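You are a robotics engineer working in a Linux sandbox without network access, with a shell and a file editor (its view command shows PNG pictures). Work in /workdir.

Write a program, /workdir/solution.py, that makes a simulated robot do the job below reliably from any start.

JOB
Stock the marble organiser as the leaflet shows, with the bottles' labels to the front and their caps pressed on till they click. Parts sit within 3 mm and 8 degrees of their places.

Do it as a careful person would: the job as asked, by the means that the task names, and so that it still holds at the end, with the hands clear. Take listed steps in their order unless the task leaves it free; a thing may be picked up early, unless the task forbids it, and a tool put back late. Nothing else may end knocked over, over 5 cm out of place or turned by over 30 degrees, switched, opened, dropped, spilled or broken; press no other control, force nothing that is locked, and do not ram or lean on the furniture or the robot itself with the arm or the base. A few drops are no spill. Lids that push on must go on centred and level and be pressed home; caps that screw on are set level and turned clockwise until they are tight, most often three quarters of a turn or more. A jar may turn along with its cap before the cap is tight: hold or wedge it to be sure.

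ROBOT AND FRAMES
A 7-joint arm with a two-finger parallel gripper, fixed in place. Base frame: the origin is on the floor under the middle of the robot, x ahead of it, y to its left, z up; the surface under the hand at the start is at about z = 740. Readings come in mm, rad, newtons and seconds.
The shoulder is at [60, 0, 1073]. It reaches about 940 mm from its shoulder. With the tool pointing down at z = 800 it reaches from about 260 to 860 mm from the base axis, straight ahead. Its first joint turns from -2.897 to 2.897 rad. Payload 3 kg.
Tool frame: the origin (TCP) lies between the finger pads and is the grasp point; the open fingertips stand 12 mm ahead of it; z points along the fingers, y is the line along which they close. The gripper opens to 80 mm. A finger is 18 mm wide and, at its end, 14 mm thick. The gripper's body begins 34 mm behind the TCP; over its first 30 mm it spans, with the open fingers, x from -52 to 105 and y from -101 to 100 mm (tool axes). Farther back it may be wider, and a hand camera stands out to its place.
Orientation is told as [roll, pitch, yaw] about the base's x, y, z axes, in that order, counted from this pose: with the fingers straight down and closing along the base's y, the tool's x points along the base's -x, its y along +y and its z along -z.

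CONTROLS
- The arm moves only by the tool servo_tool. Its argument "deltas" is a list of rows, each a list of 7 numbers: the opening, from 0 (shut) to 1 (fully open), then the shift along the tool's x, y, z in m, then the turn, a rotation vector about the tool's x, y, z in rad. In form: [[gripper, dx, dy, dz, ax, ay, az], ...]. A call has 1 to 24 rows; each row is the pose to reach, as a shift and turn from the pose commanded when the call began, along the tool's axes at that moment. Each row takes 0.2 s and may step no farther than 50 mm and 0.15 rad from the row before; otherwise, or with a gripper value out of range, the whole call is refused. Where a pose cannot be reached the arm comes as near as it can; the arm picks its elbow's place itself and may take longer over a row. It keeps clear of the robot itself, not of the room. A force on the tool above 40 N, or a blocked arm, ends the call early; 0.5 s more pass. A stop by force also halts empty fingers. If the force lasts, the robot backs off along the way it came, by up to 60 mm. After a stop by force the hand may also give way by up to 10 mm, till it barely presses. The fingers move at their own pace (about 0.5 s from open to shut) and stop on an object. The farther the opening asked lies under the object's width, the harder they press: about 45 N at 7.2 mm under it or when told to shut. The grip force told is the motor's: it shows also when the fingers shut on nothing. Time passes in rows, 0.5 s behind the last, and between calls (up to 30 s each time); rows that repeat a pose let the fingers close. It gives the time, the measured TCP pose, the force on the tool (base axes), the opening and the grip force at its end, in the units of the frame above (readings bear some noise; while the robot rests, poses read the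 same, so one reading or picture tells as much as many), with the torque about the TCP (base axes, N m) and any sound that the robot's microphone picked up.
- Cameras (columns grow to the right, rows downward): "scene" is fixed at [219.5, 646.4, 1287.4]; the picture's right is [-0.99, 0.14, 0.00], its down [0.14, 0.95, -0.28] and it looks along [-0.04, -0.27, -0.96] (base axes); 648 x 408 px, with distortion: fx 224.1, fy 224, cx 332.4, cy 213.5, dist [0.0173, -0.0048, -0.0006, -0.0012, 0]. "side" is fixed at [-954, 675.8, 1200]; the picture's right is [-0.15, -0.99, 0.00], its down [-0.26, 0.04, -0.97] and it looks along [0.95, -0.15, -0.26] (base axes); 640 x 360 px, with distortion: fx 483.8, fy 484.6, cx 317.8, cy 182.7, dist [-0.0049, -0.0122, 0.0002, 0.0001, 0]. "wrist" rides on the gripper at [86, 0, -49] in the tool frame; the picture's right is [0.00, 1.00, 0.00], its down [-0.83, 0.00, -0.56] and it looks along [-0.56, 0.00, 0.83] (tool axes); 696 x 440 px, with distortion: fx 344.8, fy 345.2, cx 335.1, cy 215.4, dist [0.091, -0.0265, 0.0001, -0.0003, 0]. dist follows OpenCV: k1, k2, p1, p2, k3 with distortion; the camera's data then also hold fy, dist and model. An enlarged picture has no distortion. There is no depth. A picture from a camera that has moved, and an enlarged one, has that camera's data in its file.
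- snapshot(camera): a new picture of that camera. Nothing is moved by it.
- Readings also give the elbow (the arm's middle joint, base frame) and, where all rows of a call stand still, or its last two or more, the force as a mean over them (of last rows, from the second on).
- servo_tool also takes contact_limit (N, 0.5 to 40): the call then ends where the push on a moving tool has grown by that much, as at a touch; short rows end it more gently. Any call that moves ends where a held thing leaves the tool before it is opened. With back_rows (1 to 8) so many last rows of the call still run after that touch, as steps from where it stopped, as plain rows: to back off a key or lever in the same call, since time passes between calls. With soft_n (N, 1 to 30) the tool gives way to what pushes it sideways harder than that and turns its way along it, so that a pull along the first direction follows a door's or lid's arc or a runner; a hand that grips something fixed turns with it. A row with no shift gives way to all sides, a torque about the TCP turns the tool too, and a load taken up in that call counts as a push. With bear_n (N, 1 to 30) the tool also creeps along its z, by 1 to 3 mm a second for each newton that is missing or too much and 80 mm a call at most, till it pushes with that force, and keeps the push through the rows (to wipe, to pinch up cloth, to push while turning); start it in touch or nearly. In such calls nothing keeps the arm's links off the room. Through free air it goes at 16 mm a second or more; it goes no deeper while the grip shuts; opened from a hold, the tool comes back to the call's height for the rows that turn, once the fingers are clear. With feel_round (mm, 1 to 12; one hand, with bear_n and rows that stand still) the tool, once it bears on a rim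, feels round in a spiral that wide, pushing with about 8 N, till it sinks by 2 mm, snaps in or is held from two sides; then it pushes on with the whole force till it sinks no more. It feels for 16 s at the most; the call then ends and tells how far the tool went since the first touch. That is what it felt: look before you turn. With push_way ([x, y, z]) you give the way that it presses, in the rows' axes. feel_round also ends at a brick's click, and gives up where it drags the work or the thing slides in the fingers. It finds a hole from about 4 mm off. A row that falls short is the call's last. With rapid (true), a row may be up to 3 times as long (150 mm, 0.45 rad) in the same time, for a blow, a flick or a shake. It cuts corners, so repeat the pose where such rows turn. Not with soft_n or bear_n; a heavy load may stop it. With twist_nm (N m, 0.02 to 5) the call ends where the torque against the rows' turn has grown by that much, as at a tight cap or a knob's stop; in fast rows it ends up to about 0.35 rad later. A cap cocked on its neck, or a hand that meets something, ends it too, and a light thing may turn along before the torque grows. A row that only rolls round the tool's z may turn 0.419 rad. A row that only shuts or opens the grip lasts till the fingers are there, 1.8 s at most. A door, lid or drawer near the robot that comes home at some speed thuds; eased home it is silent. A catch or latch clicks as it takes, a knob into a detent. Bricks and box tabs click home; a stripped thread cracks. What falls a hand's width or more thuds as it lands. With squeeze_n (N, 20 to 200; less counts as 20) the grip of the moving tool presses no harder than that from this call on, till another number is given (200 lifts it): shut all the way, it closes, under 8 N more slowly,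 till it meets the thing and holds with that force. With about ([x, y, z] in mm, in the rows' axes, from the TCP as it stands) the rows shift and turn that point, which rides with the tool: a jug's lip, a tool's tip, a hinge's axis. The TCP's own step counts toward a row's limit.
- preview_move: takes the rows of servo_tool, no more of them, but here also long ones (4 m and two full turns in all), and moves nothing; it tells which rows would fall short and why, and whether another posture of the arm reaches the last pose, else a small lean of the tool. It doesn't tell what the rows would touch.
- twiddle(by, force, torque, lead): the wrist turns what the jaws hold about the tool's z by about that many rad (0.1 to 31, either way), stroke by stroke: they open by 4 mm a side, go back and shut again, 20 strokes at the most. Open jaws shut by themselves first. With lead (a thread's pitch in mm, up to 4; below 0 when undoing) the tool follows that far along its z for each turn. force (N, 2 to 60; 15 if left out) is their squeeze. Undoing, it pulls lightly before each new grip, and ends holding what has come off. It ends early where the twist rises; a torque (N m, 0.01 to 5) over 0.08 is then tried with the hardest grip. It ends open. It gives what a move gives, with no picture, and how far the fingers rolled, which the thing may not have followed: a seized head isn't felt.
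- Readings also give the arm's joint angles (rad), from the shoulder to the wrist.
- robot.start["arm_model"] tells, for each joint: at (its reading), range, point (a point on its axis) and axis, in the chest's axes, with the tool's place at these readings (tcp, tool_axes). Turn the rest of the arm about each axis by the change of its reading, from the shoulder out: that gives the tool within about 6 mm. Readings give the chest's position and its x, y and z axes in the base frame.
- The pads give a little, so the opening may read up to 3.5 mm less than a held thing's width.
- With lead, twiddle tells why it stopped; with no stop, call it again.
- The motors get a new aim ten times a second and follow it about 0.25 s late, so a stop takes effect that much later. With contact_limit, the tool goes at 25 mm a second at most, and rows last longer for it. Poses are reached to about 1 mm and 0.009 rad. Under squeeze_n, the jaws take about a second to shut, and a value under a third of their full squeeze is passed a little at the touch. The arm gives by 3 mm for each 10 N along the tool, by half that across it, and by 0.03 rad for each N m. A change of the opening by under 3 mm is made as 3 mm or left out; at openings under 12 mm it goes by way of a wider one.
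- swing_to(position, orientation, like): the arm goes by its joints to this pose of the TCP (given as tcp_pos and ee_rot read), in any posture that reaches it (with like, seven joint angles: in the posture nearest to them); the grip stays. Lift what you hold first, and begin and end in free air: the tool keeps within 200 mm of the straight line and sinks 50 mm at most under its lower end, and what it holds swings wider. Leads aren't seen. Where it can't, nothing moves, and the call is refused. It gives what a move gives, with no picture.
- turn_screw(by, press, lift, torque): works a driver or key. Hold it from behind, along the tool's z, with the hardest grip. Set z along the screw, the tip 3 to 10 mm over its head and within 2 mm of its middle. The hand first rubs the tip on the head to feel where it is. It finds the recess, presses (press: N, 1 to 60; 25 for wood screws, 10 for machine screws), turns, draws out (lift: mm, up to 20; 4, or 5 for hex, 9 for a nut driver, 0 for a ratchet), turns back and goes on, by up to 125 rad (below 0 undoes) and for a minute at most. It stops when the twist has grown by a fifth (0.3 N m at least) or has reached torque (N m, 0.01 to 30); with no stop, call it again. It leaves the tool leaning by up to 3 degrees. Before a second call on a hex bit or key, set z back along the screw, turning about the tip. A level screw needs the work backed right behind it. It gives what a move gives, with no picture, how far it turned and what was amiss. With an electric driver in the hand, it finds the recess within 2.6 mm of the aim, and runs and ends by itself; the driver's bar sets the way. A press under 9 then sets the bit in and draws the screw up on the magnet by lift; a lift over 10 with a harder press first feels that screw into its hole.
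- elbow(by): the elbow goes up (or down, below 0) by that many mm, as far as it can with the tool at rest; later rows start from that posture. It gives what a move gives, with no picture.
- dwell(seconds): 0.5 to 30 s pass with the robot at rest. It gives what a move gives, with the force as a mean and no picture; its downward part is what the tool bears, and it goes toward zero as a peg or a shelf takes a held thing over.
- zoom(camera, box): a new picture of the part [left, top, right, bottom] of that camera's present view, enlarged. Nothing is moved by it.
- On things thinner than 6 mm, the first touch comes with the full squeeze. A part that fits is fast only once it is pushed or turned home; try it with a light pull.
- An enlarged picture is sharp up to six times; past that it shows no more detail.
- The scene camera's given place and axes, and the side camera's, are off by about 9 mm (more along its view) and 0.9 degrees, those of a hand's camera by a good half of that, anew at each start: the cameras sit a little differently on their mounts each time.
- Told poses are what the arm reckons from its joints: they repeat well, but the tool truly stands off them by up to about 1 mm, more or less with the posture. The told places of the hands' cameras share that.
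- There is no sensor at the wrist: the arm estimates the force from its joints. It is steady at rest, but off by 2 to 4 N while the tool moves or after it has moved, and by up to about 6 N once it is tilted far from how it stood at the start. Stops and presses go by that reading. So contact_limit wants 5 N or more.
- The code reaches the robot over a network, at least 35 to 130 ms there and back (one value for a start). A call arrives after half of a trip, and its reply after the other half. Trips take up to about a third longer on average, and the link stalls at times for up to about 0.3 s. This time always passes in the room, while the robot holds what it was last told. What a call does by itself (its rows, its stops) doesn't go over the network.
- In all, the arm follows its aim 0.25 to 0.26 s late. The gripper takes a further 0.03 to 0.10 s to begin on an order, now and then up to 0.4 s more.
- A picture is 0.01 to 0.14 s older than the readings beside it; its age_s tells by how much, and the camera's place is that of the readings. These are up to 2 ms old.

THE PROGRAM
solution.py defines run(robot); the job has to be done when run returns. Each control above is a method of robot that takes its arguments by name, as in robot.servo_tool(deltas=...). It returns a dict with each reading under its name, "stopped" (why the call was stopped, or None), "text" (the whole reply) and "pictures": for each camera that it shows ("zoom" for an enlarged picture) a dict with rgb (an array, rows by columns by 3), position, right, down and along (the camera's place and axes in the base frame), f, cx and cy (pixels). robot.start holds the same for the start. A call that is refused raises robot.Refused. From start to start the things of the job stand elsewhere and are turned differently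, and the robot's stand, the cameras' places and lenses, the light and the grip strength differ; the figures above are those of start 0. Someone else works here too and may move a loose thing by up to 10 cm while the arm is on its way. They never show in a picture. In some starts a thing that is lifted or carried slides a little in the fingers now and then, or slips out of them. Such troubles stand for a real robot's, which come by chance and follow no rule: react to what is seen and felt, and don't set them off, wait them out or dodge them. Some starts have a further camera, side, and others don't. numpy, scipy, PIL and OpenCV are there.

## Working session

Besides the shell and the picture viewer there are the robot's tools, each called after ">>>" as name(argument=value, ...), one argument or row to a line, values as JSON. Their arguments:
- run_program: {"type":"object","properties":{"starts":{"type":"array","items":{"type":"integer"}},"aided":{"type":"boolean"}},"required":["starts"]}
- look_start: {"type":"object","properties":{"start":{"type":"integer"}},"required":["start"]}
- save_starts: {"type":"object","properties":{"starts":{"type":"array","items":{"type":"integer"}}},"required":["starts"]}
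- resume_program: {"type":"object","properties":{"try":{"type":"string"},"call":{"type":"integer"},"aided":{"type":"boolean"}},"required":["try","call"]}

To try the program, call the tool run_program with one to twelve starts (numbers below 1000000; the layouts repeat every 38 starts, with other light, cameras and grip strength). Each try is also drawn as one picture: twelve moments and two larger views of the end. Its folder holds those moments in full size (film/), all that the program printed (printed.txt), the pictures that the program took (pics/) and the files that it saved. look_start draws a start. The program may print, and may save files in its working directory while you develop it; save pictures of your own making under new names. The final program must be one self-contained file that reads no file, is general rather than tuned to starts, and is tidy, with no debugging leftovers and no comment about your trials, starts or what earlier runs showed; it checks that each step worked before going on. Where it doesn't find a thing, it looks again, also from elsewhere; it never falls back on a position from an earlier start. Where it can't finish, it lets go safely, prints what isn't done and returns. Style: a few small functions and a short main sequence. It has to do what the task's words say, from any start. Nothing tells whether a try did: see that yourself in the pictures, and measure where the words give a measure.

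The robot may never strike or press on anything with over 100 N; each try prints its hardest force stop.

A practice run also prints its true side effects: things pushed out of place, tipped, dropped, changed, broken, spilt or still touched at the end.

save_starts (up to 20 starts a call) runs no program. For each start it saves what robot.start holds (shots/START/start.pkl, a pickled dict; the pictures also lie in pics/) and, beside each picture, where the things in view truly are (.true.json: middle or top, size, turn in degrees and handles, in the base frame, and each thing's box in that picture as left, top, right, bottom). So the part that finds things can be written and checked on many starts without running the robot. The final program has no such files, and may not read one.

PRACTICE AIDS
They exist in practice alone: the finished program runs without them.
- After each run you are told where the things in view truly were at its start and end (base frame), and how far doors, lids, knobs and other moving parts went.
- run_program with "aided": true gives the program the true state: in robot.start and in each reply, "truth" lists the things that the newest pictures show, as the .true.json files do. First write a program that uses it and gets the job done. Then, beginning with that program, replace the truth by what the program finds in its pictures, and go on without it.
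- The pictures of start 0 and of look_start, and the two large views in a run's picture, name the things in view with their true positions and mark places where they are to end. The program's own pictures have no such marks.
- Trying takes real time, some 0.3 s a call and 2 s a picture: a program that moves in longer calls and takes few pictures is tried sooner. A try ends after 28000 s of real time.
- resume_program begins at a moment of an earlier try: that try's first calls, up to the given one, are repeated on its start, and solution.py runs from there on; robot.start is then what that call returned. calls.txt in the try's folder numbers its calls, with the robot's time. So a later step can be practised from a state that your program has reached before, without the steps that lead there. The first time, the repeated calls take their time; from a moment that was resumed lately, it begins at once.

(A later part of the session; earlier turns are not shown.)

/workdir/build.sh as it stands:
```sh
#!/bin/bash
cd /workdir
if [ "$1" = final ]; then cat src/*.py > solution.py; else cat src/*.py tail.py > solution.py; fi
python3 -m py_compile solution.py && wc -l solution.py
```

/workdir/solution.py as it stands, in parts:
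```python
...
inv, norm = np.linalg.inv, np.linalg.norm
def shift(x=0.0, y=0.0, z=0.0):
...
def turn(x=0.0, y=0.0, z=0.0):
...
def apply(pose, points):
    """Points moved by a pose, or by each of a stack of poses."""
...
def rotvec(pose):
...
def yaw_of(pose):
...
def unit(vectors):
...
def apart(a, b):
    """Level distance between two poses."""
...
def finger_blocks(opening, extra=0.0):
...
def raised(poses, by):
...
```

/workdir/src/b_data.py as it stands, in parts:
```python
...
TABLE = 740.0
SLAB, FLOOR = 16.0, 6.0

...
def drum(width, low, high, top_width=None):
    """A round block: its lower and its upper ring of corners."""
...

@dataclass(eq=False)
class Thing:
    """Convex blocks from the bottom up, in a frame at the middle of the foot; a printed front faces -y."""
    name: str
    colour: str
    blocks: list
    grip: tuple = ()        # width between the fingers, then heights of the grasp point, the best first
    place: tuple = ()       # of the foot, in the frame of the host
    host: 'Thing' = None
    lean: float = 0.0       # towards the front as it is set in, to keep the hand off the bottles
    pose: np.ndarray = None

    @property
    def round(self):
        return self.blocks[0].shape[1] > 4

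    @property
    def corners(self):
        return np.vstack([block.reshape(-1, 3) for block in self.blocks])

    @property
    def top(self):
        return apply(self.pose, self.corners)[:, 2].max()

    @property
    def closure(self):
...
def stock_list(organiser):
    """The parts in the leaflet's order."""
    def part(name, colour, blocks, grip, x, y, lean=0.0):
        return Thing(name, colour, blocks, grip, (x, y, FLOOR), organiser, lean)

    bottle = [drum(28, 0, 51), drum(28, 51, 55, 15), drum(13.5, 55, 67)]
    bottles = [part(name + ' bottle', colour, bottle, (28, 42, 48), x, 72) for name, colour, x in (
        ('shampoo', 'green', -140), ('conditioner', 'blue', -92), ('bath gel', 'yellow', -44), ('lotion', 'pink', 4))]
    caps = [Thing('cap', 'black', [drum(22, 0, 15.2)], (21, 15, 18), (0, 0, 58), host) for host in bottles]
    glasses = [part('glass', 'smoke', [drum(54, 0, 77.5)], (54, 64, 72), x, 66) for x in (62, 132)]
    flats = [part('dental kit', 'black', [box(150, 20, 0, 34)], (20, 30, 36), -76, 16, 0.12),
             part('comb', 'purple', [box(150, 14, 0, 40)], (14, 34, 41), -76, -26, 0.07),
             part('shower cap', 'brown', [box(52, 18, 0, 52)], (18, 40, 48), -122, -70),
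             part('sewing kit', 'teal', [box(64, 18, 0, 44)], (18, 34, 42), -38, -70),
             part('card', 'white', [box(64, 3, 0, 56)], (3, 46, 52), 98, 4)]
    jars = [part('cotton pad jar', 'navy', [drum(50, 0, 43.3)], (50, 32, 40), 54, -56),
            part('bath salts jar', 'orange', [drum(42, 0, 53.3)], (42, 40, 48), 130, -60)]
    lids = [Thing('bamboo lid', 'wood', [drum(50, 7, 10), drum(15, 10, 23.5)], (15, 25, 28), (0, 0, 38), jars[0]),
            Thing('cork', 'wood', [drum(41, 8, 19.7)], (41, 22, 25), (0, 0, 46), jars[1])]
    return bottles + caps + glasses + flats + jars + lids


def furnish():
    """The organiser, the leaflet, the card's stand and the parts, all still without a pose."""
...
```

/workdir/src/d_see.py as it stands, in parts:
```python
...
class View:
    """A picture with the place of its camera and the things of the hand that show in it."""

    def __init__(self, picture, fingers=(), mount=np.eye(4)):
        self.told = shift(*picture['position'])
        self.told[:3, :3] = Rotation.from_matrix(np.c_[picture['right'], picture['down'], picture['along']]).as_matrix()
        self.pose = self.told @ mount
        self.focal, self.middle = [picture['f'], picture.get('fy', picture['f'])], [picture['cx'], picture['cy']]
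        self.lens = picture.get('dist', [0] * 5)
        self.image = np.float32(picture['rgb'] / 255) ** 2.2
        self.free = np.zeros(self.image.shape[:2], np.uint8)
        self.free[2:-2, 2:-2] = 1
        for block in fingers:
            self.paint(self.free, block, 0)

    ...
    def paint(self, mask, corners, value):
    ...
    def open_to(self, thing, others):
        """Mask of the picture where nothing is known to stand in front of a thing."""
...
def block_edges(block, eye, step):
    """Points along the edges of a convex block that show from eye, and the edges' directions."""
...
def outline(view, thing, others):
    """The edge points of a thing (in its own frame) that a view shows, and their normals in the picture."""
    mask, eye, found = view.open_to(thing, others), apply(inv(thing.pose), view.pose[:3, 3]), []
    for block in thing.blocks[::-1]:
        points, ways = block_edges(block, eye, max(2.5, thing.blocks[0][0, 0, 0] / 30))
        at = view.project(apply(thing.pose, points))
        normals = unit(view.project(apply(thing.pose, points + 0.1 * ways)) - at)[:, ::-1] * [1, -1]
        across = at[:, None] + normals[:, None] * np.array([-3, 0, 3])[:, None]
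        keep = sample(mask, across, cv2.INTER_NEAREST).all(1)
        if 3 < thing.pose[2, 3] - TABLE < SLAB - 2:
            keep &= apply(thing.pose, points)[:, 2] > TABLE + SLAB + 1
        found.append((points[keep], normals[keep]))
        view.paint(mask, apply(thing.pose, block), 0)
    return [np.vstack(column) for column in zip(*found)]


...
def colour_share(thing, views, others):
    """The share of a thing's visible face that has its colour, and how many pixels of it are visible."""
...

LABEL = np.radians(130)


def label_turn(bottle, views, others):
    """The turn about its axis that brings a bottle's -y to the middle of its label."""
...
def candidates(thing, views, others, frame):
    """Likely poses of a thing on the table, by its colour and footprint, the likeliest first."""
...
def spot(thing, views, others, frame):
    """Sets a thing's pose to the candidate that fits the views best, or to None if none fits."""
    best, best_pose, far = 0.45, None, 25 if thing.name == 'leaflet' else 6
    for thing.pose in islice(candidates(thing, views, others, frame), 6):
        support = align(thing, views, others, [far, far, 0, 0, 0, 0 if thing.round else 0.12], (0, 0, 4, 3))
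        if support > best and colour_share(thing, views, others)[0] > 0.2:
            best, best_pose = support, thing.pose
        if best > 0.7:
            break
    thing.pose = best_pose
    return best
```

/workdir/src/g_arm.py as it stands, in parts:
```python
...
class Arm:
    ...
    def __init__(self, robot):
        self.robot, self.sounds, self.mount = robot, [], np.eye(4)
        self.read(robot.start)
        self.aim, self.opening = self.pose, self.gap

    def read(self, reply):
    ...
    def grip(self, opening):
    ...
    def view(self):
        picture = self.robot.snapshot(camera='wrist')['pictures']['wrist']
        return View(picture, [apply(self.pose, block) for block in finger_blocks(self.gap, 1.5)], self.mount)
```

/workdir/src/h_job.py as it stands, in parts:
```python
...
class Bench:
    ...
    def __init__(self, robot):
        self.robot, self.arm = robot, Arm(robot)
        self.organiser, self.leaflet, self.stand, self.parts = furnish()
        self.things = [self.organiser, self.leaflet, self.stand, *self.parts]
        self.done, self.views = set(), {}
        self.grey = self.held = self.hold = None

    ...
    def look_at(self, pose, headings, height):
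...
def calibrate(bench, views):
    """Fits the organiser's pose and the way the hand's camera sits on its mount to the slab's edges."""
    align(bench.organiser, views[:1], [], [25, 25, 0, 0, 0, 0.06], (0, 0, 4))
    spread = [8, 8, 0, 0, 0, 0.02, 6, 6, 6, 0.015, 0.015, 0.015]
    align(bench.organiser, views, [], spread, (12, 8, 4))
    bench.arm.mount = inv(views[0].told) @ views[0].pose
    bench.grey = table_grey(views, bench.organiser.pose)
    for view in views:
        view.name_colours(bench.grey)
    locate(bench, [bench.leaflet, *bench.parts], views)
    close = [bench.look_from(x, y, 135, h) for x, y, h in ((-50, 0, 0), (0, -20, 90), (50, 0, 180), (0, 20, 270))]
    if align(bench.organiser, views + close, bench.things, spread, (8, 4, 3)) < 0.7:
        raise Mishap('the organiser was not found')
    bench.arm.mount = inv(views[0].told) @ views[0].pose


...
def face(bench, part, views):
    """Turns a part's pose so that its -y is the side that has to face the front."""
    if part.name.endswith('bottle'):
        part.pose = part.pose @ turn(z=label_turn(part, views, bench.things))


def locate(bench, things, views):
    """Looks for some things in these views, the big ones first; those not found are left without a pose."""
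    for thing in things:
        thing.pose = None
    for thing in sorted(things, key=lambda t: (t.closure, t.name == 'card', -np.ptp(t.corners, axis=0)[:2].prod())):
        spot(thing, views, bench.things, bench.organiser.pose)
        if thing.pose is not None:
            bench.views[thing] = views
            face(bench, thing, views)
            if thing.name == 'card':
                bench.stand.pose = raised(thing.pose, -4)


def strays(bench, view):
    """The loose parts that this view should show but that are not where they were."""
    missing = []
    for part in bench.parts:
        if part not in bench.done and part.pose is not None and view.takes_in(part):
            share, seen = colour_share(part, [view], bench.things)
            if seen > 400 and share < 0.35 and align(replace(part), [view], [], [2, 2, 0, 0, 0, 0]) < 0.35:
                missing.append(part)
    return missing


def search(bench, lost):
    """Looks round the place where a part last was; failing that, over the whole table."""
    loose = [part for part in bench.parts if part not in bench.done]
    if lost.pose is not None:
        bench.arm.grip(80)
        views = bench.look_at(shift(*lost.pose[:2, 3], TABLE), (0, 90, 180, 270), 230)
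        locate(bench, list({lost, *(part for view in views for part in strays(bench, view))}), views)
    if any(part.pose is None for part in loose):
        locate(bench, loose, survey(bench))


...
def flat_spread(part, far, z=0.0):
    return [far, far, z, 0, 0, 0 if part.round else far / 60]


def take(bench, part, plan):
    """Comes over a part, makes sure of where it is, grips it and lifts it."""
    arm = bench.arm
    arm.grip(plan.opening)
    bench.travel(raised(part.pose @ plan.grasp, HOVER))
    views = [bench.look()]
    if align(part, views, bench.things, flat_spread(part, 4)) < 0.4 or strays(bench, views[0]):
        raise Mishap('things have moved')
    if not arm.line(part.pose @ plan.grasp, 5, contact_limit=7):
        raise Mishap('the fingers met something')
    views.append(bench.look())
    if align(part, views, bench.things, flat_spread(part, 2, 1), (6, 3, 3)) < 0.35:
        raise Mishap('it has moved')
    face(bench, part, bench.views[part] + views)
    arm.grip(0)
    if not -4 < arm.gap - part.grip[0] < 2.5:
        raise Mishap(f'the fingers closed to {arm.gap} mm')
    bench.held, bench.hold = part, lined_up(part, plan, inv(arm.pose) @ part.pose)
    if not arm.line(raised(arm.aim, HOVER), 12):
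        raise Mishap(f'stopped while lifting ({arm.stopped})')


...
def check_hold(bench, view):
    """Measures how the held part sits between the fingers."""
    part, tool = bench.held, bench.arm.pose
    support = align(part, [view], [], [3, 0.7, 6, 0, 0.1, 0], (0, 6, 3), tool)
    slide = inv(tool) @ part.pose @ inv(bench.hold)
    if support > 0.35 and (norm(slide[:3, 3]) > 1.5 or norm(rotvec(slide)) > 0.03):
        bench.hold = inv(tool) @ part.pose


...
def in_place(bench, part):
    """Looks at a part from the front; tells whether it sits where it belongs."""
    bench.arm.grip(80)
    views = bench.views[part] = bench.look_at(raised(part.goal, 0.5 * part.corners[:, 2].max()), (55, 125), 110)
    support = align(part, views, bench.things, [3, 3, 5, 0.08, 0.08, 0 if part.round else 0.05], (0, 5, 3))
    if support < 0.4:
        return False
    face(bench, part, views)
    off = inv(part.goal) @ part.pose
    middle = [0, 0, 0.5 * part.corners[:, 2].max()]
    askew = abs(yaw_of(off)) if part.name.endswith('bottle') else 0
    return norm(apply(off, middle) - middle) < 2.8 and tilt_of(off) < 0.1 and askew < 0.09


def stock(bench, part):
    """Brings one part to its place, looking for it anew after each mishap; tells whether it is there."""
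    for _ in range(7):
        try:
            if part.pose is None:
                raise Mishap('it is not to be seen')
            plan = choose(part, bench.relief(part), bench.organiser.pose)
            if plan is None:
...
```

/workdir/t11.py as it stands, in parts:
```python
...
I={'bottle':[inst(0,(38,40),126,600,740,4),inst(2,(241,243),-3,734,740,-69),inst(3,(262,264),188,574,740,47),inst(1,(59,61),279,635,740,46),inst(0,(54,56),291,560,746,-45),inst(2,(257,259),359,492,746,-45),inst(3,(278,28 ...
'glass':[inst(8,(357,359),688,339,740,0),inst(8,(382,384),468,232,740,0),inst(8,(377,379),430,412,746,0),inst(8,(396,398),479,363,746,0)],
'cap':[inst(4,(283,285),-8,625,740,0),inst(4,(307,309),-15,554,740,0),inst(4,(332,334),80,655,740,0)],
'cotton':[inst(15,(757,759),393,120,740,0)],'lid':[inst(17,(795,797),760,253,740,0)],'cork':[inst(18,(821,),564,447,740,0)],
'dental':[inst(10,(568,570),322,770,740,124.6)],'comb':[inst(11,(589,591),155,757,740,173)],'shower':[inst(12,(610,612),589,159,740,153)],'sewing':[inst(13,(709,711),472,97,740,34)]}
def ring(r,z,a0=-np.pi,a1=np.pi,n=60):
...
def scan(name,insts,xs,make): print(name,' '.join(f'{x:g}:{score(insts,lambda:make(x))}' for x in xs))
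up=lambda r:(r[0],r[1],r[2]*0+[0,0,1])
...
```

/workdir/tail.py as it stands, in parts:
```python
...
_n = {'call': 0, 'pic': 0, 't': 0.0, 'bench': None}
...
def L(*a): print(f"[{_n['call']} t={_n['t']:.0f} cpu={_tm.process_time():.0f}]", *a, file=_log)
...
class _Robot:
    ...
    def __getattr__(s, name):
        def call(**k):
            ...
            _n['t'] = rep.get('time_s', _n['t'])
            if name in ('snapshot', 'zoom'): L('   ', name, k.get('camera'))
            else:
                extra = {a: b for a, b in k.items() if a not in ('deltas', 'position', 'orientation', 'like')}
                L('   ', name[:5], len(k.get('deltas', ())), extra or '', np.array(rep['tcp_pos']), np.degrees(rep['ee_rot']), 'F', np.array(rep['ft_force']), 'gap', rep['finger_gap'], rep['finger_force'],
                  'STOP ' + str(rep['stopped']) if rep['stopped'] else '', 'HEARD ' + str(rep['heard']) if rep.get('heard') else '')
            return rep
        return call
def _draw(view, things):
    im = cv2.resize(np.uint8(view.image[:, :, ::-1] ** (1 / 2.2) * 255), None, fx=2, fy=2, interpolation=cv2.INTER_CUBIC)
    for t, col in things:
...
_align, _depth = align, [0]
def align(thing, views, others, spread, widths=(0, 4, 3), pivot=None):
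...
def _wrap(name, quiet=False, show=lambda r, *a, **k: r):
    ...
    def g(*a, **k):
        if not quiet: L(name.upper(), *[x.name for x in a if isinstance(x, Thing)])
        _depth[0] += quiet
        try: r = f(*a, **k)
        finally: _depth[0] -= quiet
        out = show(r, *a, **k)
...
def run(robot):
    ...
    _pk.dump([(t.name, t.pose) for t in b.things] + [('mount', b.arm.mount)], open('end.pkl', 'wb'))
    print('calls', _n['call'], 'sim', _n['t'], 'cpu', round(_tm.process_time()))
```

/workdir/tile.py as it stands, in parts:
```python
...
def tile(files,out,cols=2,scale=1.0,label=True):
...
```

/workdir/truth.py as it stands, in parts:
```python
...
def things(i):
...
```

```bash
cd /workdir; cat > t12.py <<'EOF'
from t11 import *
t0=I['bottle'][0][0]
for t,W in I['bottle']: t.blocks=[drum(13.5,60,67.5)]; align(t,W,[],[2,2,0,0,0,0],(0,4,3)); t.blocks=[drum(28,1,51),drum(28,51,55,15),drum(13.5,55,67.5)]; align(t,W,[],[1,1,0,0,0,0],(3,3))
B=I['bottle']
scan('foot',B[:4],np.arange(-2,5,.5),lambda z:ring(14,z))
scan('label lo',B,np.arange(12,24,.5),lambda z:ring(14.1,z,-1,1))
scan('label hi',B,np.arange(40,55,.5),lambda z:ring(14.1,z,-1,1))
scan('shoulder',B,np.arange(47,56,.5),lambda z:up(ring(14,z)))
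scan('neckbase',B,np.arange(52,62,.5),lambda z:ring(7,z))
scan('top z',B,np.arange(65,70,.5),lambda z:up(ring(6.75,z)))
scan('top r',B,np.arange(5.5,8.5,.25),lambda r:up(ring(r,67.5)))
def side(a):
    z=np.arange(20,42,1.5); nr=np.array([np.sin(a),-np.cos(a),0])
    return 14.1*nr+np.outer(z,[0,0,1]),np.tile([0,0,1.],(len(z),1)),np.tile(nr,(len(z),1))
for b in B:
  scan('side+',[b],np.arange(50,80,2),lambda a:side(np.radians(a)))
  scan('side-',[b],np.arange(50,80,2),lambda a:side(np.radians(-a)))
for k,r,h in (('glass',27,78),('cotton',25,44),('cap',11,16),('cork',20.5,21)):
    for t,W in I[k]: align(t,W,[],[2,2,0,0,0,0],(4,3))
    scan(k+' r',I[k],np.arange(r-5,r+2,.5),lambda x:up(ring(x,h)))
    scan(k+' z',I[k],np.arange(h-3,h+2,.5),lambda x:up(ring(r,x)))
    scan(k+' foot',I[k][:2],np.arange(-2,12,1),lambda x:ring(r,x))
EOF
python3 t12.py | tail -n +4
```

```text
foot -2:6 -1.5:7 -1:8 -0.5:10 0:12 0.5:14 1:18 1.5:18 2:16 2.5:13 3:10 3.5:8 4:7 4.5:6
label lo 12:10 12.5:8 13:7 13.5:7 14:6 14.5:7 15:8 15.5:11 16:15 16.5:22 17:32 17.5:44 18:48 18.5:43 19:35 19.5:27 20:20 20.5:15 21:13 21.5:11 22:9 22.5:7 23:6 23.5:7
label hi 40:17 40.5:17 41:15 41.5:11 42:8 42.5:11 43:18 43.5:18 44:15 44.5:12 45:8 45.5:6 46:8 46.5:14 47:25 47.5:40 48:50 48.5:41 49:32 49.5:23 50:16 50.5:12 51:9 51.5:8 52:10 52.5:14 53:20 53.5:18 54:15 54.5:11
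shoulder 47:16 47.5:19 48:20 48.5:18 49:16 49.5:14 50:13 50.5:13 51:13 51.5:15 52:17 52.5:22 53:25 53.5:22 54:19 54.5:16 55:14 55.5:12
neckbase 52:3 52.5:4 53:5 53.5:8 54:11 54.5:16 55:19 55.5:20 56:16 56.5:12 57:11 57.5:4 58:6 58.5:5 59:4 59.5:4 60:4 60.5:5 61:5 61.5:5
top z 65:10 65.5:14 66:22 66.5:29 67:33 67.5:30 68:24 68.5:18 69:15 69.5:13
top r 5.5:13 5.75:17 6:21 6.25:25 6.5:29 6.75:30 7:30 7.25:27 7.5:22 7.75:16 8:11 8.25:7
side+ 50:7 52:4 54:6 56:5 58:5 60:14 62:30 64:34 66:23 68:12 70:6 72:3 74:5 76:7 78:10
side- 50:0 52:0 54:0 56:0 58:0 60:0 62:0 64:0 66:0 68:0 70:0 72:0 74:0 76:0 78:0
side+ 50:3 52:3 54:4 56:3 58:10 60:30 62:53 64:35 66:12 68:4 70:2 72:2 74:2 76:3 78:3
side- 50:0 52:0 54:0 56:0 58:0 60:0 62:0 64:0 66:0 68:0 70:0 72:0 74:0 76:0 78:0
side+ 50:0 52:0 54:0 56:0 58:0 60:0 62:0 64:0 66:0 68:0 70:0 72:0 74:0 76:0 78:0
side- 50:6 52:12 54:12 56:7 58:5 60:19 62:38 64:23 66:8 68:3 70:2 72:2 74:2 76:2 78:2
side+ 50:0 52:0 54:0 56:0 58:0 60:0 62:0 64:0 66:0 68:0 70:0 72:0 74:0 76:0 78:0
side- 50:4 52:5 54:6 56:6 58:6 60:17 62:35 64:23 66:8 68:4 70:2 72:3 74:2 76:2 78:2
side+ 50:7 52:5 54:11 56:9 58:8 60:30 62:58 64:66 66:46 68:20 70:7 72:3 74:2 76:4 78:5
side- 50:6 52:6 54:8 56:9 58:9 60:24 62:49 64:59 66:45 68:22 70:7 72:3 74:2 76:3 78:4
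side+ 50:7 52:4 54:5 56:9 58:22 60:45 62:59 64:55 66:34 68:17 70:7 72:3 74:5 76:7 78:8
side- 50:6 52:5 54:9 56:10 58:12 60:27 62:43 64:45 66:32 68:17 70:8 72:3 74:3 76:5 78:7
side+ 50:6 52:12 54:15 56:11 58:14 60:29 62:43 64:40 66:25 68:11 70:5 72:3 74:3 76:4 78:5
side- 50:11 52:5 54:13 56:15 58:11 60:16 62:32 64:42 66:37 68:23 70:12 72:7 74:6 76:5 78:5
glass r 22:6 22.5:8 23:10 23.5:11 24:15 24.5:11 25:9 25.5:7 26:8 26.5:9 27:11 27.5:9 28:6 28.5:5
glass z 75:7 75.5:9 76:10 76.5:11 77:12 77.5:11 78:11 78.5:9 79:7 79.5:6
glass foot -2:5 -1:7 0:11 1:11 2:7 3:3 4:2 5:2 6:3 7:3 8:3 9:3 10:2 11:3
cotton r 20:8 20.5:9 21:10 21.5:10 22:9 22.5:18 23:17 23.5:6 24:8 24.5:12 25:9 25.5:10 26:6 26.5:2
cotton z 41:7 41.5:9 42:10 42.5:10 43:12 43.5:15 44:9 44.5:9 45:6 45.5:6
cotton foot -2:4 -1:6 0:7 1:9 2:7 3:4 4:4 5:3 6:3 7:2 8:2 9:2 10:2 11:2
cap r 6:1 6.5:1 7:1 7.5:1 8:1 8.5:2 9:6 9.5:18 10:22 10.5:13 11:8 11.5:6 12:4 12.5:4
cap z 13:10 13.5:13 14:17 14.5:21 15:23 15.5:16 16:8 16.5:6 17:6 17.5:5
cap foot -2:5 -1:8 0:16 1:17 2:11 3:6 4:3 5:3 6:3 7:3 8:3 9:3 10:6 11:5
cork r 15.5:2 16:2 16.5:2 17:2 17.5:2 18:4 18.5:10 19:16 19.5:18 20:18 20.5:18 21:16 21.5:8 22:4
cork z 18:17 18.5:22 19:28 19.5:31 20:30 20.5:24 21:18 21.5:13 22:10 22.5:8
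cork foot -2:3 -1:4 0:5 1:5 2:5 3:6 4:6 5:6 6:7 7:10 8:16 9:19 10:15 11:8
```

```bash
cd /workdir; python3 - <<'EOF'
import re
def sub(f,a,b,n=1):
    s=open(f).read(); assert a in s,(f,a); open(f,'w').write(s.replace(a,b) if n==0 else s.replace(a,b,n))
f='src/b_data.py'
sub(f,"SLAB, FLOOR = 16.0, 6.0","SLAB, FLOOR = 17.0, 6.0\nLABEL = np.radians(126)")
sub(f,'''@dataclass(eq=False)''','''def arc(width, z, span=2 * np.pi):
    """Points on an arc about -y, with the arc's direction and the outward normal at each."""
    angles = np.linspace(-span / 2, span / 2, int(span * width / 5))
    out = np.c_[np.sin(angles), -np.cos(angles), 0 * angles]
    return np.array([out * width / 2 + [0, 0, z], np.cross([0, 0, 1], out), out])


def label_edges():
    sides = [arc(28.2, z, LABEL)[:, [0, -1]] for z in np.arange(19, 48, 1.5)]
    for side in sides:
        side[1] = 0, 0, 1
    return np.hstack([arc(28.2, 18, LABEL), arc(28.2, 48, LABEL), *sides])


def mouth_edge(width, z):
    edge = arc(width, z)
    edge[2] = 0, 0, 1
    return edge


@dataclass(eq=False)''')
sub(f,"    pose: np.ndarray = None\n","    marks: np.ndarray = None    # further edges on its faces\n    pose: np.ndarray = None\n")
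sub(f,'''    def part(name, colour, blocks, grip, x, y, lean=0.0):
        return Thing(name, colour, blocks, grip, (x, y, FLOOR), organiser, lean)

    bottle = [drum(28, 0, 51), drum(28, 51, 55, 15), drum(13.5, 55, 67)]
    bottles = [part(name + ' bottle', colour, bottle, (28, 42, 48), x, 72) for name, colour, x in (''','''    def part(name, colour, blocks, grip, x, y, lean=0.0, marks=None):
        return Thing(name, colour, blocks, grip, (x, y, FLOOR), organiser, lean, marks)

    bottle, label = [drum(28, 1, 53), drum(28, 53, 55.5, 15), drum(13.5, 55.5, 67.2)], label_edges()
    bottles = [part(name + ' bottle', colour, bottle, (28, 42, 48), x, 72, marks=label) for name, colour, x in (''')
sub(f,"[drum(22, 0, 15.2)]","[drum(22, 0.5, 15.2, 20.6)]")
sub(f,"[drum(54, 0, 77.5)], (54, 64, 72), x, 66)","[drum(54, 0.5, 77.4)], (54, 64, 72), x, 66, marks=mouth_edge(48, 77.6))\n              ")
sub(f,"[drum(50, 0, 43.3)], (50, 32, 40), 54, -56)","[drum(50, 0.7, 43.4)], (50, 32, 40), 54, -56, marks=mouth_edge(45.4, 43.6))")
sub(f,"[drum(42, 0, 53.3)], (42, 40, 48), 130, -60)","[drum(42, 0.7, 53.4)], (42, 40, 48), 130, -60, marks=mouth_edge(37.4, 53.6))")
sub(f,"[drum(50, 7, 10), drum(15, 10, 23.5)], (15, 25, 28), (0, 0, 38)","[drum(50, 7.7, 10.7), drum(15, 10.7, 24.2)], (15, 25, 28), (0, 0, 37)")
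sub(f,"drum(41, 8, 19.7)","drum(41, 9, 19.9)")
f='src/d_see.py'
sub(f,"LABEL = np.radians(130)\n\n\n","")
sub(f,'''    mask, eye, found = view.open_to(thing, others), apply(inv(thing.pose), view.pose[:3, 3]), []
    for block in thing.blocks[::-1]:
        points, ways = block_edges(block, eye, max(2.5, thing.blocks[0][0, 0, 0] / 30))
        at = view''','''    mask, eye, found = view.open_to(thing, others), apply(inv(thing.pose), view.pose[:3, 3]), []
    edges = [(*block_edges(block, eye, max(2.5, thing.blocks[0][0, 0, 0] / 30)), block) for block in thing.blocks]
    if thing.marks is not None:
        points, ways, out = thing.marks
        facing = (unit(eye - points) * out).sum(1) > 0.25
        edges += [(points[facing], ways[facing], None)] * facing.any().item()
    for points, ways, block in edges[::-1]:
        at = view''')
sub(f,"        view.paint(mask, apply(thing.pose, block), 0)\n    return [np","        if block is not None:\n            view.paint(mask, apply(thing.pose, block), 0)\n    return [np")
sub(f,"if 3 < thing.pose[2, 3] - TABLE < SLAB - 2:","if 1.5 < thing.pose[2, 3] - TABLE < SLAB - 2 and thing.pose[2, 2] > 0.9:")
sub(f,'''    best, best_pose, far = 0.45, None, 25 if thing.name == 'leaflet' else 6
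    for thing.pose in islice(candidates(thing, views, others, frame), 6):
        support = align(thing, views, others, [far, far, 0, 0, 0, 0 if thing.round else 0.12], (0, 0, 4, 3))
        if support > best and colour_share(thing, views, others)[0] > 0.2:
            best, best_pose = support, thing.pose
        if best > 0.7:
            break
    thing.pose = best_pose
    return best''','''    best, best_pose, far = 0.45, None, 25 if thing.name == 'leaflet' else 6
    for pose in islice(candidates(thing, views, others, frame), 6):
        trial = replace(thing, pose=pose, marks=None if thing.labelled else thing.marks)
        support = align(trial, views, others, [far, far, 0, 0, 0, 0 if thing.round else 0.12], (0, 0, 4, 3))
        if support > best and colour_share(trial, views, others)[0] > 0.2:
            best, best_pose = support, trial.pose
        if best > 0.7:
            break
    thing.pose = best_pose
    return best''')
sub('src/b_data.py','''    @property
    def corners''','''    @property
    def labelled(self):
        return self.name.endswith('bottle')

    @property
    def corners''')
sub(f,'''    def __init__(self, picture, fingers=(), mount=np.eye(4)):
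        self.told = shift(*picture['position'])''','''    def __init__(self, picture, fingers=(), mount=np.eye(4), bias=np.zeros(3)):
        self.told = shift(*(picture['position'] - bias))''')
f='src/g_arm.py'
sub(f,"self.robot, self.sounds, self.mount = robot, [], np.eye(4)","self.robot, self.sounds, self.mount, self.bias = robot, [], np.eye(4), np.zeros(3)")
sub(f,"        return View(picture, [apply(self.pose, block) for block in finger_blocks(self.gap, 1.5)], self.mount)","""        view = View(picture, [apply(self.pose, block) for block in finger_blocks(self.gap, 1.5)], self.mount, self.bias)
        view.tool = self.pose
        return view""")
f='src/h_job.py'
sub(f,'''    align(bench.organiser, views[:1], [], [25''','''    slopes = np.vstack([np.c_[view.tool[:3, :3], np.eye(3)[:, :2]] for view in views])
    bench.arm.bias[:2] = np.linalg.lstsq(slopes, np.hstack([(v.told - v.tool)[:3, 3] for v in views]), rcond=None)[0][3:]
    for view in views:
        view.pose = view.told = shift(*-bench.arm.bias) @ view.told
    align(bench.organiser, views[:1], [], [25''')
sub(f,'''    if part.name.endswith('bottle'):
        part.pose = part.pose @ turn(z=label_turn(part, views, bench.things))
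''','''    if part.labelled:
        part.pose = part.pose @ turn(z=label_turn(part, views, bench.things))
        align(part, views, bench.things, [1, 1, 0, 0, 0, 0.25], (0, 4, 3))
''')
sub(f,"    return [far, far, z, 0, 0, 0 if part.round else far / 60]","    return [far, far, z, 0, 0, far / 25 if part.labelled else 0 if part.round else far / 60]")
sub(f,"    face(bench, part, bench.views[part] + views)\n","")
sub(f,"            bench.views[thing] = views\n","")
sub(f,"        self.done, self.views = set(), {}\n","        self.done = set()\n")
sub(f,'''    views = bench.views[part] = bench.look_at(raised(part.goal, 0.5 * part.corners[:, 2].max()), (55, 125), 110)
    support = align(part, views, bench.things, [3, 3, 5, 0.08, 0.08, 0 if part.round else 0.05], (0, 5, 3))
    if support < 0.4:
        return False
    face(bench, part, views)
''','''    views = bench.look_at(raised(part.goal, 0.5 * part.corners[:, 2].max()), (55, 125), 110)
    seated = replace(part, pose=part.goal @ turn(z=yaw_of(inv(part.goal) @ part.pose)))
    face(bench, seated, views)
    others = [thing for thing in bench.things if thing is not part]
    if align(seated, views, others, np.add(flat_spread(part, 1.5, 1), [0, 0, 0, 0.02, 0.02, 0]), (6, 4, 3)) > 0.55:
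        part.pose = seated.pose
    elif align(part, views, others, np.add(flat_spread(part, 4, 6), [0, 0, 0, 0.1, 0.1, 0]), (0, 0, 5, 3)) < 0.45:
        return False
''')
sub(f,"if part.name.endswith('bottle') else 0","if part.labelled else 0")
sub(f,"    for _ in range(7):","    for _ in range(4):")
sub(f,'''    if lost.pose is not None:
        bench.arm.grip(80)
''','''    if lost.pose is not None and apart(lost.pose, lost.goal) < 15:
        if in_place(bench, lost) or apart(lost.pose, lost.goal) < 3:
            return
    if lost.pose is not None:
        bench.arm.grip(80)
''')
sub(f,"if seen > 400 and share < 0.35 and","if part.name != 'card' and seen > 400 and share < 0.35 and")
sub(f,"    support = align(part, [view], [], [3, 0.7, 6, 0, 0.1, 0], (0, 6, 3), tool)","    support = align(part, [view], [], [3, 0.7, 6, 0, 0.1, 0.1 * part.labelled], (0, 6, 3), tool)")
sub(f,"norm(slide[:3, 3]) > 1.5 or norm(rotvec(slide)) > 0.03","norm(slide[:3, 3]) > 2.5 or norm(rotvec(slide)) > 0.08")
f='tail.py'
sub(f,"            if name in ('snapshot', 'zoom'): L('   ', name, k.get('camera'))\n","""            if name in ('snapshot', 'zoom'):
                b = _n['bench']; L('   ', name, k.get('camera'))
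                _rec.append(dict(call=_n['call'], camera=k.get('camera'), truth=rep.get('truth'), tool=b.arm.pose, gap=b.arm.gap, poses=[t.pose for t in b.things], stack=[f.name for f in _tb.extract_stack()],
                                 held=b.things.index(b.held) if b.held else None, hold=b.hold, part=_n.get('part')))
                for t in rep.get('truth') or ():
                    if b.held and t['centre'][2] > 790 and norm(np.array(t['centre']) - b.arm.pose[:3, 3]) < 70:
                        mid = apply(b.arm.pose @ b.hold, [0, 0, t['size'][2] / 2 if t.get('tilt', 0) < 3 else b.held.corners[:, 2].max() / 2])
                        if norm(mid - t['centre']) < 25: L('  TRUE in hand', t['name'], 'off', (np.array(t['centre']) - mid) @ b.arm.pose[:3, :3], 'tilt', t.get('tilt'), 'yaw', t['yaw'], 'exp', P(b.arm.pose @ b.hold))
""")
sub(f,"_n = {","_rec = []\n_n = {")
sub(f,"        _depth[0] += quiet\n","        _depth[0] += quiet\n        if name == 'stock': _n['part'] = a[0].things.index(a[1])\n")
sub(f,"    print('calls'","    _pk.dump(dict(rec=_rec, mount=b.arm.mount, bias=b.arm.bias, grey=b.grey), open('rec.pkl', 'wb'))\n    print('calls'")
EOF
./build.sh; python3 - <<'EOF'
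exec(open('/workdir/solution.py').read().split('# ---- development')[0])
o,l,s,P=furnish(); print(P[0].marks.shape,P[8].marks.shape)
import json,glob
print(open(glob.glob('/workdir/shots/0/pics/*wrist.true.json')[0]).read()[:600])
EOF
```

```text
1159 solution.py
(3, 64, 3) (3, 60, 3)
{"time_s": 0.0, "things": [{"name": "small shampoo bottle", "centre": [126.0, 600.0, 774.0], "size": [28.0, 28.0, 68.0], "yaw": 4.0, "tilt": 0, "foot_top_z": [740.0, 808.0]}, {"name": "small conditioner bottle", "centre": [279.0, 635.0, 774.0], "size": [28.0, 28.0, 68.0], "yaw": 46.0, "tilt": 0, "foot_top_z": [740.0, 808.0]}, {"name": "small bath gel bottle", "centre": [-3.0, 734.0, 774.0], "size": [28.0, 28.0, 68.0], "yaw": -69.0, "tilt": 0, "foot_top_z": [740.0, 808.0]}, {"name": "small lotion bottle", "centre": [188.0, 574.0, 774.0], "size": [28.0, 28.0, 68.0], "yaw": 47.0, "tilt": 0, "foot
```

```bash
cd /workdir; ./build.sh; ls runs | tail -3; grep -n "def in_place" -A22 src/h_job.py | head -40
```

```text
1159 solution.py
013_start4
014_start0
015_start0
252:def in_place(bench, part):
253-    """Looks at a part from the front; tells whether it sits where it belongs."""
254-    bench.arm.grip(80)
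255-    views = bench.look_at(raised(part.goal, 0.5 * part.corners[:, 2].max()), (55, 125), 110)
256-    seated = replace(part, pose=part.goal @ turn(z=yaw_of(inv(part.goal) @ part.pose)))
257-    face(bench, seated, views)
258-    others = [thing for thing in bench.things if thing is not part]
259-    if align(seated, views, others, np.add(flat_spread(part, 1.5, 1), [0, 0, 0, 0.02, 0.02, 0]), (6, 4, 3)) > 0.55:
260-        part.pose = seated.pose
261-    elif align(part, views, others, np.add(flat_spread(part, 4, 6), [0, 0, 0, 0.1, 0.1, 0]), (0, 0, 5, 3)) < 0.45:
262-        return False
263-    off = inv(part.goal) @ part.pose
264-    middle = [0, 0, 0.5 * part.corners[:, 2].max()]
265-    askew = abs(yaw_of(off)) if part.labelled else 0
266-    return norm(apply(off, middle) - middle) < 2.8 and tilt_of(off) < 0.1 and askew < 0.09
267-
268-
269-def stock(bench, part):
270-    """Brings one part to its place, looking for it anew after each mishap; tells whether it is there."""
271-    for _ in range(4):
272-        try:
273-            if part.pose is None:
274-                raise Mishap('it is not to be seen')
```

```bash
cd /workdir; python3 - <<'EOF'
def sub(f,a,b):
    s=open(f).read(); assert a in s,(f,a); open(f,'w').write(s.replace(a,b,1))
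f='src/h_job.py'
s=open(f).read()
a=s.index("    seated = replace(part, pose=part.goal"); b=s.index("    off = inv(part.goal) @ part.pose")
s=s[:a]+'''    guess, part.pose = part.pose, part.goal @ turn(z=yaw_of(inv(part.goal) @ part.pose))
    face(bench, part, views)
    if align(part, views, bench.things, np.add(flat_spread(part, 1.5, 1), [0, 0, 0, 0.02, 0.02, 0]), (6, 4, 3)) < 0.55:
        part.pose = guess
        if align(part, views, bench.things, np.add(flat_spread(part, 4, 6), [0, 0, 0, 0.1, 0.1, 0]), (0, 0, 5, 3)) < 0.45:
            return False
'''+s[b:]
open(f,'w').write(s)
sub('tail.py',"for t in rep.get('truth') or ():","tr = rep.get('truth') or ()\n                for t in (tr['things'] if isinstance(tr, dict) else tr):")
EOF
./build.sh
```

```text
1159 solution.py
```

>>> run_program(
  starts=[1,2,3,6],
  aided=true,
)

```text
start 1: the program ran to its end; ended at 879 s after 538 calls; force stops 0; side effects: none; picture: runs/016_start1/film.png
truly, at the start (base frame, mm): small shampoo bottle middle [199.0, 529.0, 774.0], turned 157.0 degrees; small conditioner bottle middle [366.0, 624.0, 774.0], turned -99.0 degrees; small bath gel bottle middle [132.0, 700.0, 774.0], turned 148.0 degrees; small lotion bottle middle [186.0, 593.0, 774.0], turned 21.0 degrees; dental kit carton middle [218.0, 366.0, 757.0], turned -37.0 degrees; comb carton middle [325.0, 734.0, 760.0], turned 61.0 degrees; shower cap carton middle [786.0, 344.0, 766.0], turned -114.0 degrees; sewing kit carton middle [849.0, 112.0, 762.0], turned 179.0 degrees; smoked glass middle [621.0, 470.0, 779.0], turned -65.0 degrees; smoked glass middle [706.0, 384.0, 779.0], turned 87.0 degrees; cotton pad jar middle [551.0, 96.0, 762.0], turned -70.0 degrees; bamboo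 lid middle [735.0, -62.0, 752.0], turned -138.0 degrees; bath salts jar middle [639.0, 147.0, 767.0], turned 156.0 degrees; cork stopper middle [367.0, 196.0, 750.0], turned 94.0 degrees; welcome card middle [739.0, 67.0, 772.0], turned 45.0 degrees; black bottle cap middle [51.0, 582.0, 748.0], turned -30.0 degrees
truly, at the end (base frame, mm): small shampoo bottle middle [397.0, 525.0, 780.0], turned -43.0 degrees; small conditioner bottle middle [431.0, 491.0, 780.0], turned -44.0 degrees; small bath gel bottle middle [465.0, 457.0, 780.0], turned -45.0 degrees; small lotion bottle middle [499.0, 423.0, 780.0], turned -46.0 degrees; dental kit carton middle [403.0, 441.0, 763.0], turned -45.0 degrees; comb carton middle [373.0, 411.0, 766.0], turned 135.0 degrees; shower cap carton middle [309.0, 411.0, 772.0], turned -45.0 degrees; sewing kit carton middle [370.0, 352.0, 768.0], turned -45.0 degrees; smoked glass middle [536.0, 377.0, 785.0], turned -19.0 degrees; smoked glass middle [585.0, 328.0, 785.0], turned 42.0 degrees; cotton pad jar middle [444.0, 297.0, 768.0], turned -40.0 degrees; bamboo lid middle [444.0, 297.0, 795.0], turned -94.0 degrees; bath salts jar middle [495.0, 240.0, 773.0], turned -129.0 degrees; cork stopper middle [496.0, 240.0, 802.0], turned 94.0 degrees; welcome card middle [517.0, 309.0, 774.0], turned -45.0 degrees; black bottle cap middle [465.0, 457.0, 812.0], turned -8.0 degrees
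The organiser is stocked.
calls 538 sim 878.5 cpu 50

start 2: the program ran to its end; ended at 790 s after 512 calls; force stops 0; side effects: none; picture: runs/016_start2/film.png
truly, at the start (base frame, mm): small shampoo bottle middle [505.0, 225.0, 774.0], turned -76.0 degrees; small conditioner bottle middle [481.0, 157.0, 774.0], turned 148.0 degrees; small bath gel bottle middle [413.0, 329.0, 774.0], turned -100.0 degrees; small lotion bottle middle [413.0, 258.0, 774.0], turned -52.0 degrees; dental kit carton middle [716.0, 212.0, 757.0], turned -119.0 degrees; comb carton middle [595.0, 261.0, 760.0], turned 89.0 degrees; shower cap carton middle [635.0, -361.0, 766.0], turned 8.0 degrees; sewing kit carton middle [400.0, -327.0, 762.0], turned -115.0 degrees; smoked glass middle [595.0, -279.0, 779.0], turned -101.0 degrees; smoked glass middle [601.0, -486.0, 779.0], turned 61.0 degrees; cotton pad jar middle [370.0, -432.0, 762.0], turned 57.0 degrees; bamboo lid middle [516.0, -320.0, 752.0], turned 100.0 degrees; bath salts jar middle [456.0, -525.0, 767.0], turned 176.0 degrees; cork stopper middle [321.0, -205.0, 750.0], turned 151.0 degrees; welcome card middle [470.0, -475.0, 772.0], turned 0.0 degrees; black bottle cap middle [477.0, 388.0, 748.0], turned -62.0 degrees
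truly, at the end (base frame, mm): small shampoo bottle middle [552.0, 89.0, 780.0], turned -86.0 degrees; small conditioner bottle middle [553.0, 42.0, 780.0], turned -87.0 degrees; small bath gel bottle middle [553.0, -6.0, 780.0], turned -89.0 degrees; small lotion bottle middle [553.0, -54.0, 780.0], turned -91.0 degrees; dental kit carton middle [497.0, 26.0, 763.0], turned -90.0 degrees; comb carton middle [454.0, 26.0, 766.0], turned 90.0 degrees; shower cap carton middle [410.0, 71.0, 772.0], turned 90.0 degrees; sewing kit carton middle [410.0, -11.0, 768.0], turned -90.0 degrees; smoked glass middle [545.0, -182.0, 785.0], turned -130.0 degrees; smoked glass middle [546.0, -112.0, 785.0], turned 46.0 degrees; cotton pad jar middle [424.0, -105.0, 768.0], turned 103.0 degrees; bamboo lid middle [424.0, -105.0, 795.0], turned 130.0 degrees; bath salts jar middle [420.0, -180.0, 773.0], turned -79.0 degrees; cork stopper middle [421.0, -180.0, 802.0], turned 151.0 degrees; welcome card middle [485.0, -148.0, 774.0], turned -90.0 degrees; black bottle cap middle [553.0, -6.0, 812.0], turned -150.0 degrees
cap: it is not to be seen
The organiser is stocked.
calls 512 sim 790.3 cpu 55

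start 3: the program ran to its end; ended at 783 s after 497 calls; force stops 0; side effects: none; picture: runs/016_start3/film.png
truly, at the start (base frame, mm): small shampoo bottle middle [290.0, 493.0, 774.0], turned 3.0 degrees; small conditioner bottle middle [371.0, 489.0, 774.0], turned -160.0 degrees; small bath gel bottle middle [126.0, 556.0, 774.0], turned 22.0 degrees; small lotion bottle middle [272.0, 551.0, 774.0], turned 17.0 degrees; dental kit carton middle [352.0, 622.0, 757.0], turned -47.0 degrees; comb carton middle [457.0, 639.0, 760.0], turned -63.0 degrees; shower cap carton middle [322.0, 275.0, 766.0], turned 136.0 degrees; sewing kit carton middle [578.0, 20.0, 762.0], turned -146.0 degrees; smoked glass middle [659.0, 63.0, 779.0], turned -173.0 degrees; smoked glass middle [761.0, 87.0, 779.0], turned -110.0 degrees; cotton pad jar middle [501.0, 58.0, 762.0], turned 59.0 degrees; bamboo lid middle [924.0, -33.0, 752.0], turned -161.0 degrees; bath salts jar middle [695.0, 389.0, 767.0], turned 17.0 degrees; cork stopper middle [793.0, 179.0, 750.0], turned -108.0 degrees; welcome card middle [810.0, -4.0, 772.0], turned 45.0 degrees; black bottle cap middle [224.0, 616.0, 748.0], turned -44.0 degrees
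truly, at the end (base frame, mm): small shampoo bottle middle [468.0, 455.0, 780.0], turned -43.0 degrees; small conditioner bottle middle [502.0, 420.0, 780.0], turned -44.0 degrees; small bath gel bottle middle [536.0, 386.0, 780.0], turned -46.0 degrees; small lotion bottle middle [571.0, 353.0, 780.0], turned -46.0 degrees; dental kit carton middle [474.0, 370.0, 763.0], turned 135.0 degrees; comb carton middle [445.0, 340.0, 766.0], turned 135.0 degrees; shower cap carton middle [380.0, 340.0, 772.0], turned 135.0 degrees; sewing kit carton middle [439.0, 282.0, 768.0], turned 135.0 degrees; smoked glass middle [606.0, 307.0, 785.0], turned 172.0 degrees; smoked glass middle [656.0, 257.0, 785.0], turned -125.0 degrees; cotton pad jar middle [514.0, 225.0, 768.0], turned 89.0 degrees; bamboo lid middle [514.0, 226.0, 795.0], turned 169.0 degrees; bath salts jar middle [566.0, 170.0, 773.0], turned 2.0 degrees; cork stopper middle [567.0, 170.0, 802.0], turned -93.0 degrees; welcome card middle [588.0, 238.0, 774.0], turned -45.0 degrees; black bottle cap middle [502.0, 420.0, 812.0], turned -132.0 degrees
cap: it is not to be seen
dental kit: things have moved
The organiser is stocked.
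calls 497 sim 783.2 cpu 60

start 6: the program ran to its end; ended at 900 s after 545 calls; force stops 0; side effects: none; picture: runs/016_start6/film.png
truly, at the start (base frame, mm): small shampoo bottle middle [139.0, 581.0, 774.0], turned -7.0 degrees; small conditioner bottle middle [191.0, 635.0, 774.0], turned -94.0 degrees; small bath gel bottle middle [188.0, 727.0, 774.0], turned -36.0 degrees; small lotion bottle middle [101.0, 625.0, 774.0], turned -8.0 degrees; dental kit carton middle [83.0, 753.0, 757.0], turned -39.0 degrees; comb carton middle [277.0, 639.0, 760.0], turned -130.0 degrees; shower cap carton middle [710.0, 298.0, 766.0], turned -155.0 degrees; sewing kit carton middle [640.0, 331.0, 762.0], turned 110.0 degrees; smoked glass middle [521.0, 547.0, 779.0], turned -87.0 degrees; smoked glass middle [684.0, 404.0, 779.0], turned -132.0 degrees; cotton pad jar middle [502.0, 252.0, 762.0], turned 21.0 degrees; bamboo lid middle [594.0, 208.0, 752.0], turned 51.0 degrees; bath salts jar middle [783.0, 97.0, 767.0], turned -3.0 degrees; cork stopper middle [592.0, 485.0, 750.0], turned 49.0 degrees; welcome card middle [668.0, 138.0, 772.0], turned 45.0 degrees; black bottle cap middle [64.0, 693.0, 748.0], turned -39.0 degrees
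truly, at the end (base frame, mm): small shampoo bottle middle [327.0, 596.0, 780.0], turned -50.0 degrees; small conditioner bottle middle [361.0, 561.0, 780.0], turned -45.0 degrees; small bath gel bottle middle [396.0, 528.0, 780.0], turned -43.0 degrees; small lotion bottle middle [428.0, 494.0, 780.0], turned -46.0 degrees; dental kit carton middle [333.0, 511.0, 763.0], turned -45.0 degrees; comb carton middle [277.0, 639.0, 760.0], turned -130.0 degrees; shower cap carton middle [240.0, 482.0, 772.0], turned -45.0 degrees; sewing kit carton middle [299.0, 422.0, 768.0], turned 135.0 degrees; smoked glass middle [466.0, 448.0, 785.0], turned -42.0 degrees; smoked glass middle [514.0, 399.0, 785.0], turned -177.0 degrees; cotton pad jar middle [373.0, 367.0, 768.0], turned 81.0 degrees; bamboo lid middle [373.0, 368.0, 795.0], turned 79.0 degrees; bath salts jar middle [424.0, 311.0, 773.0], turned -18.0 degrees; cork stopper middle [425.0, 312.0, 802.0], turned 4.0 degrees; welcome card middle [448.0, 379.0, 774.0], turned -45.0 degrees; black bottle cap middle [396.0, 528.0, 812.0], turned -23.0 degrees
comb: the fingers met something
comb: the fingers met something
comb: the fingers met something
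comb: the fingers met something
bamboo lid: things have moved
Not done: comb
calls 545 sim 900.1 cpu 54
```

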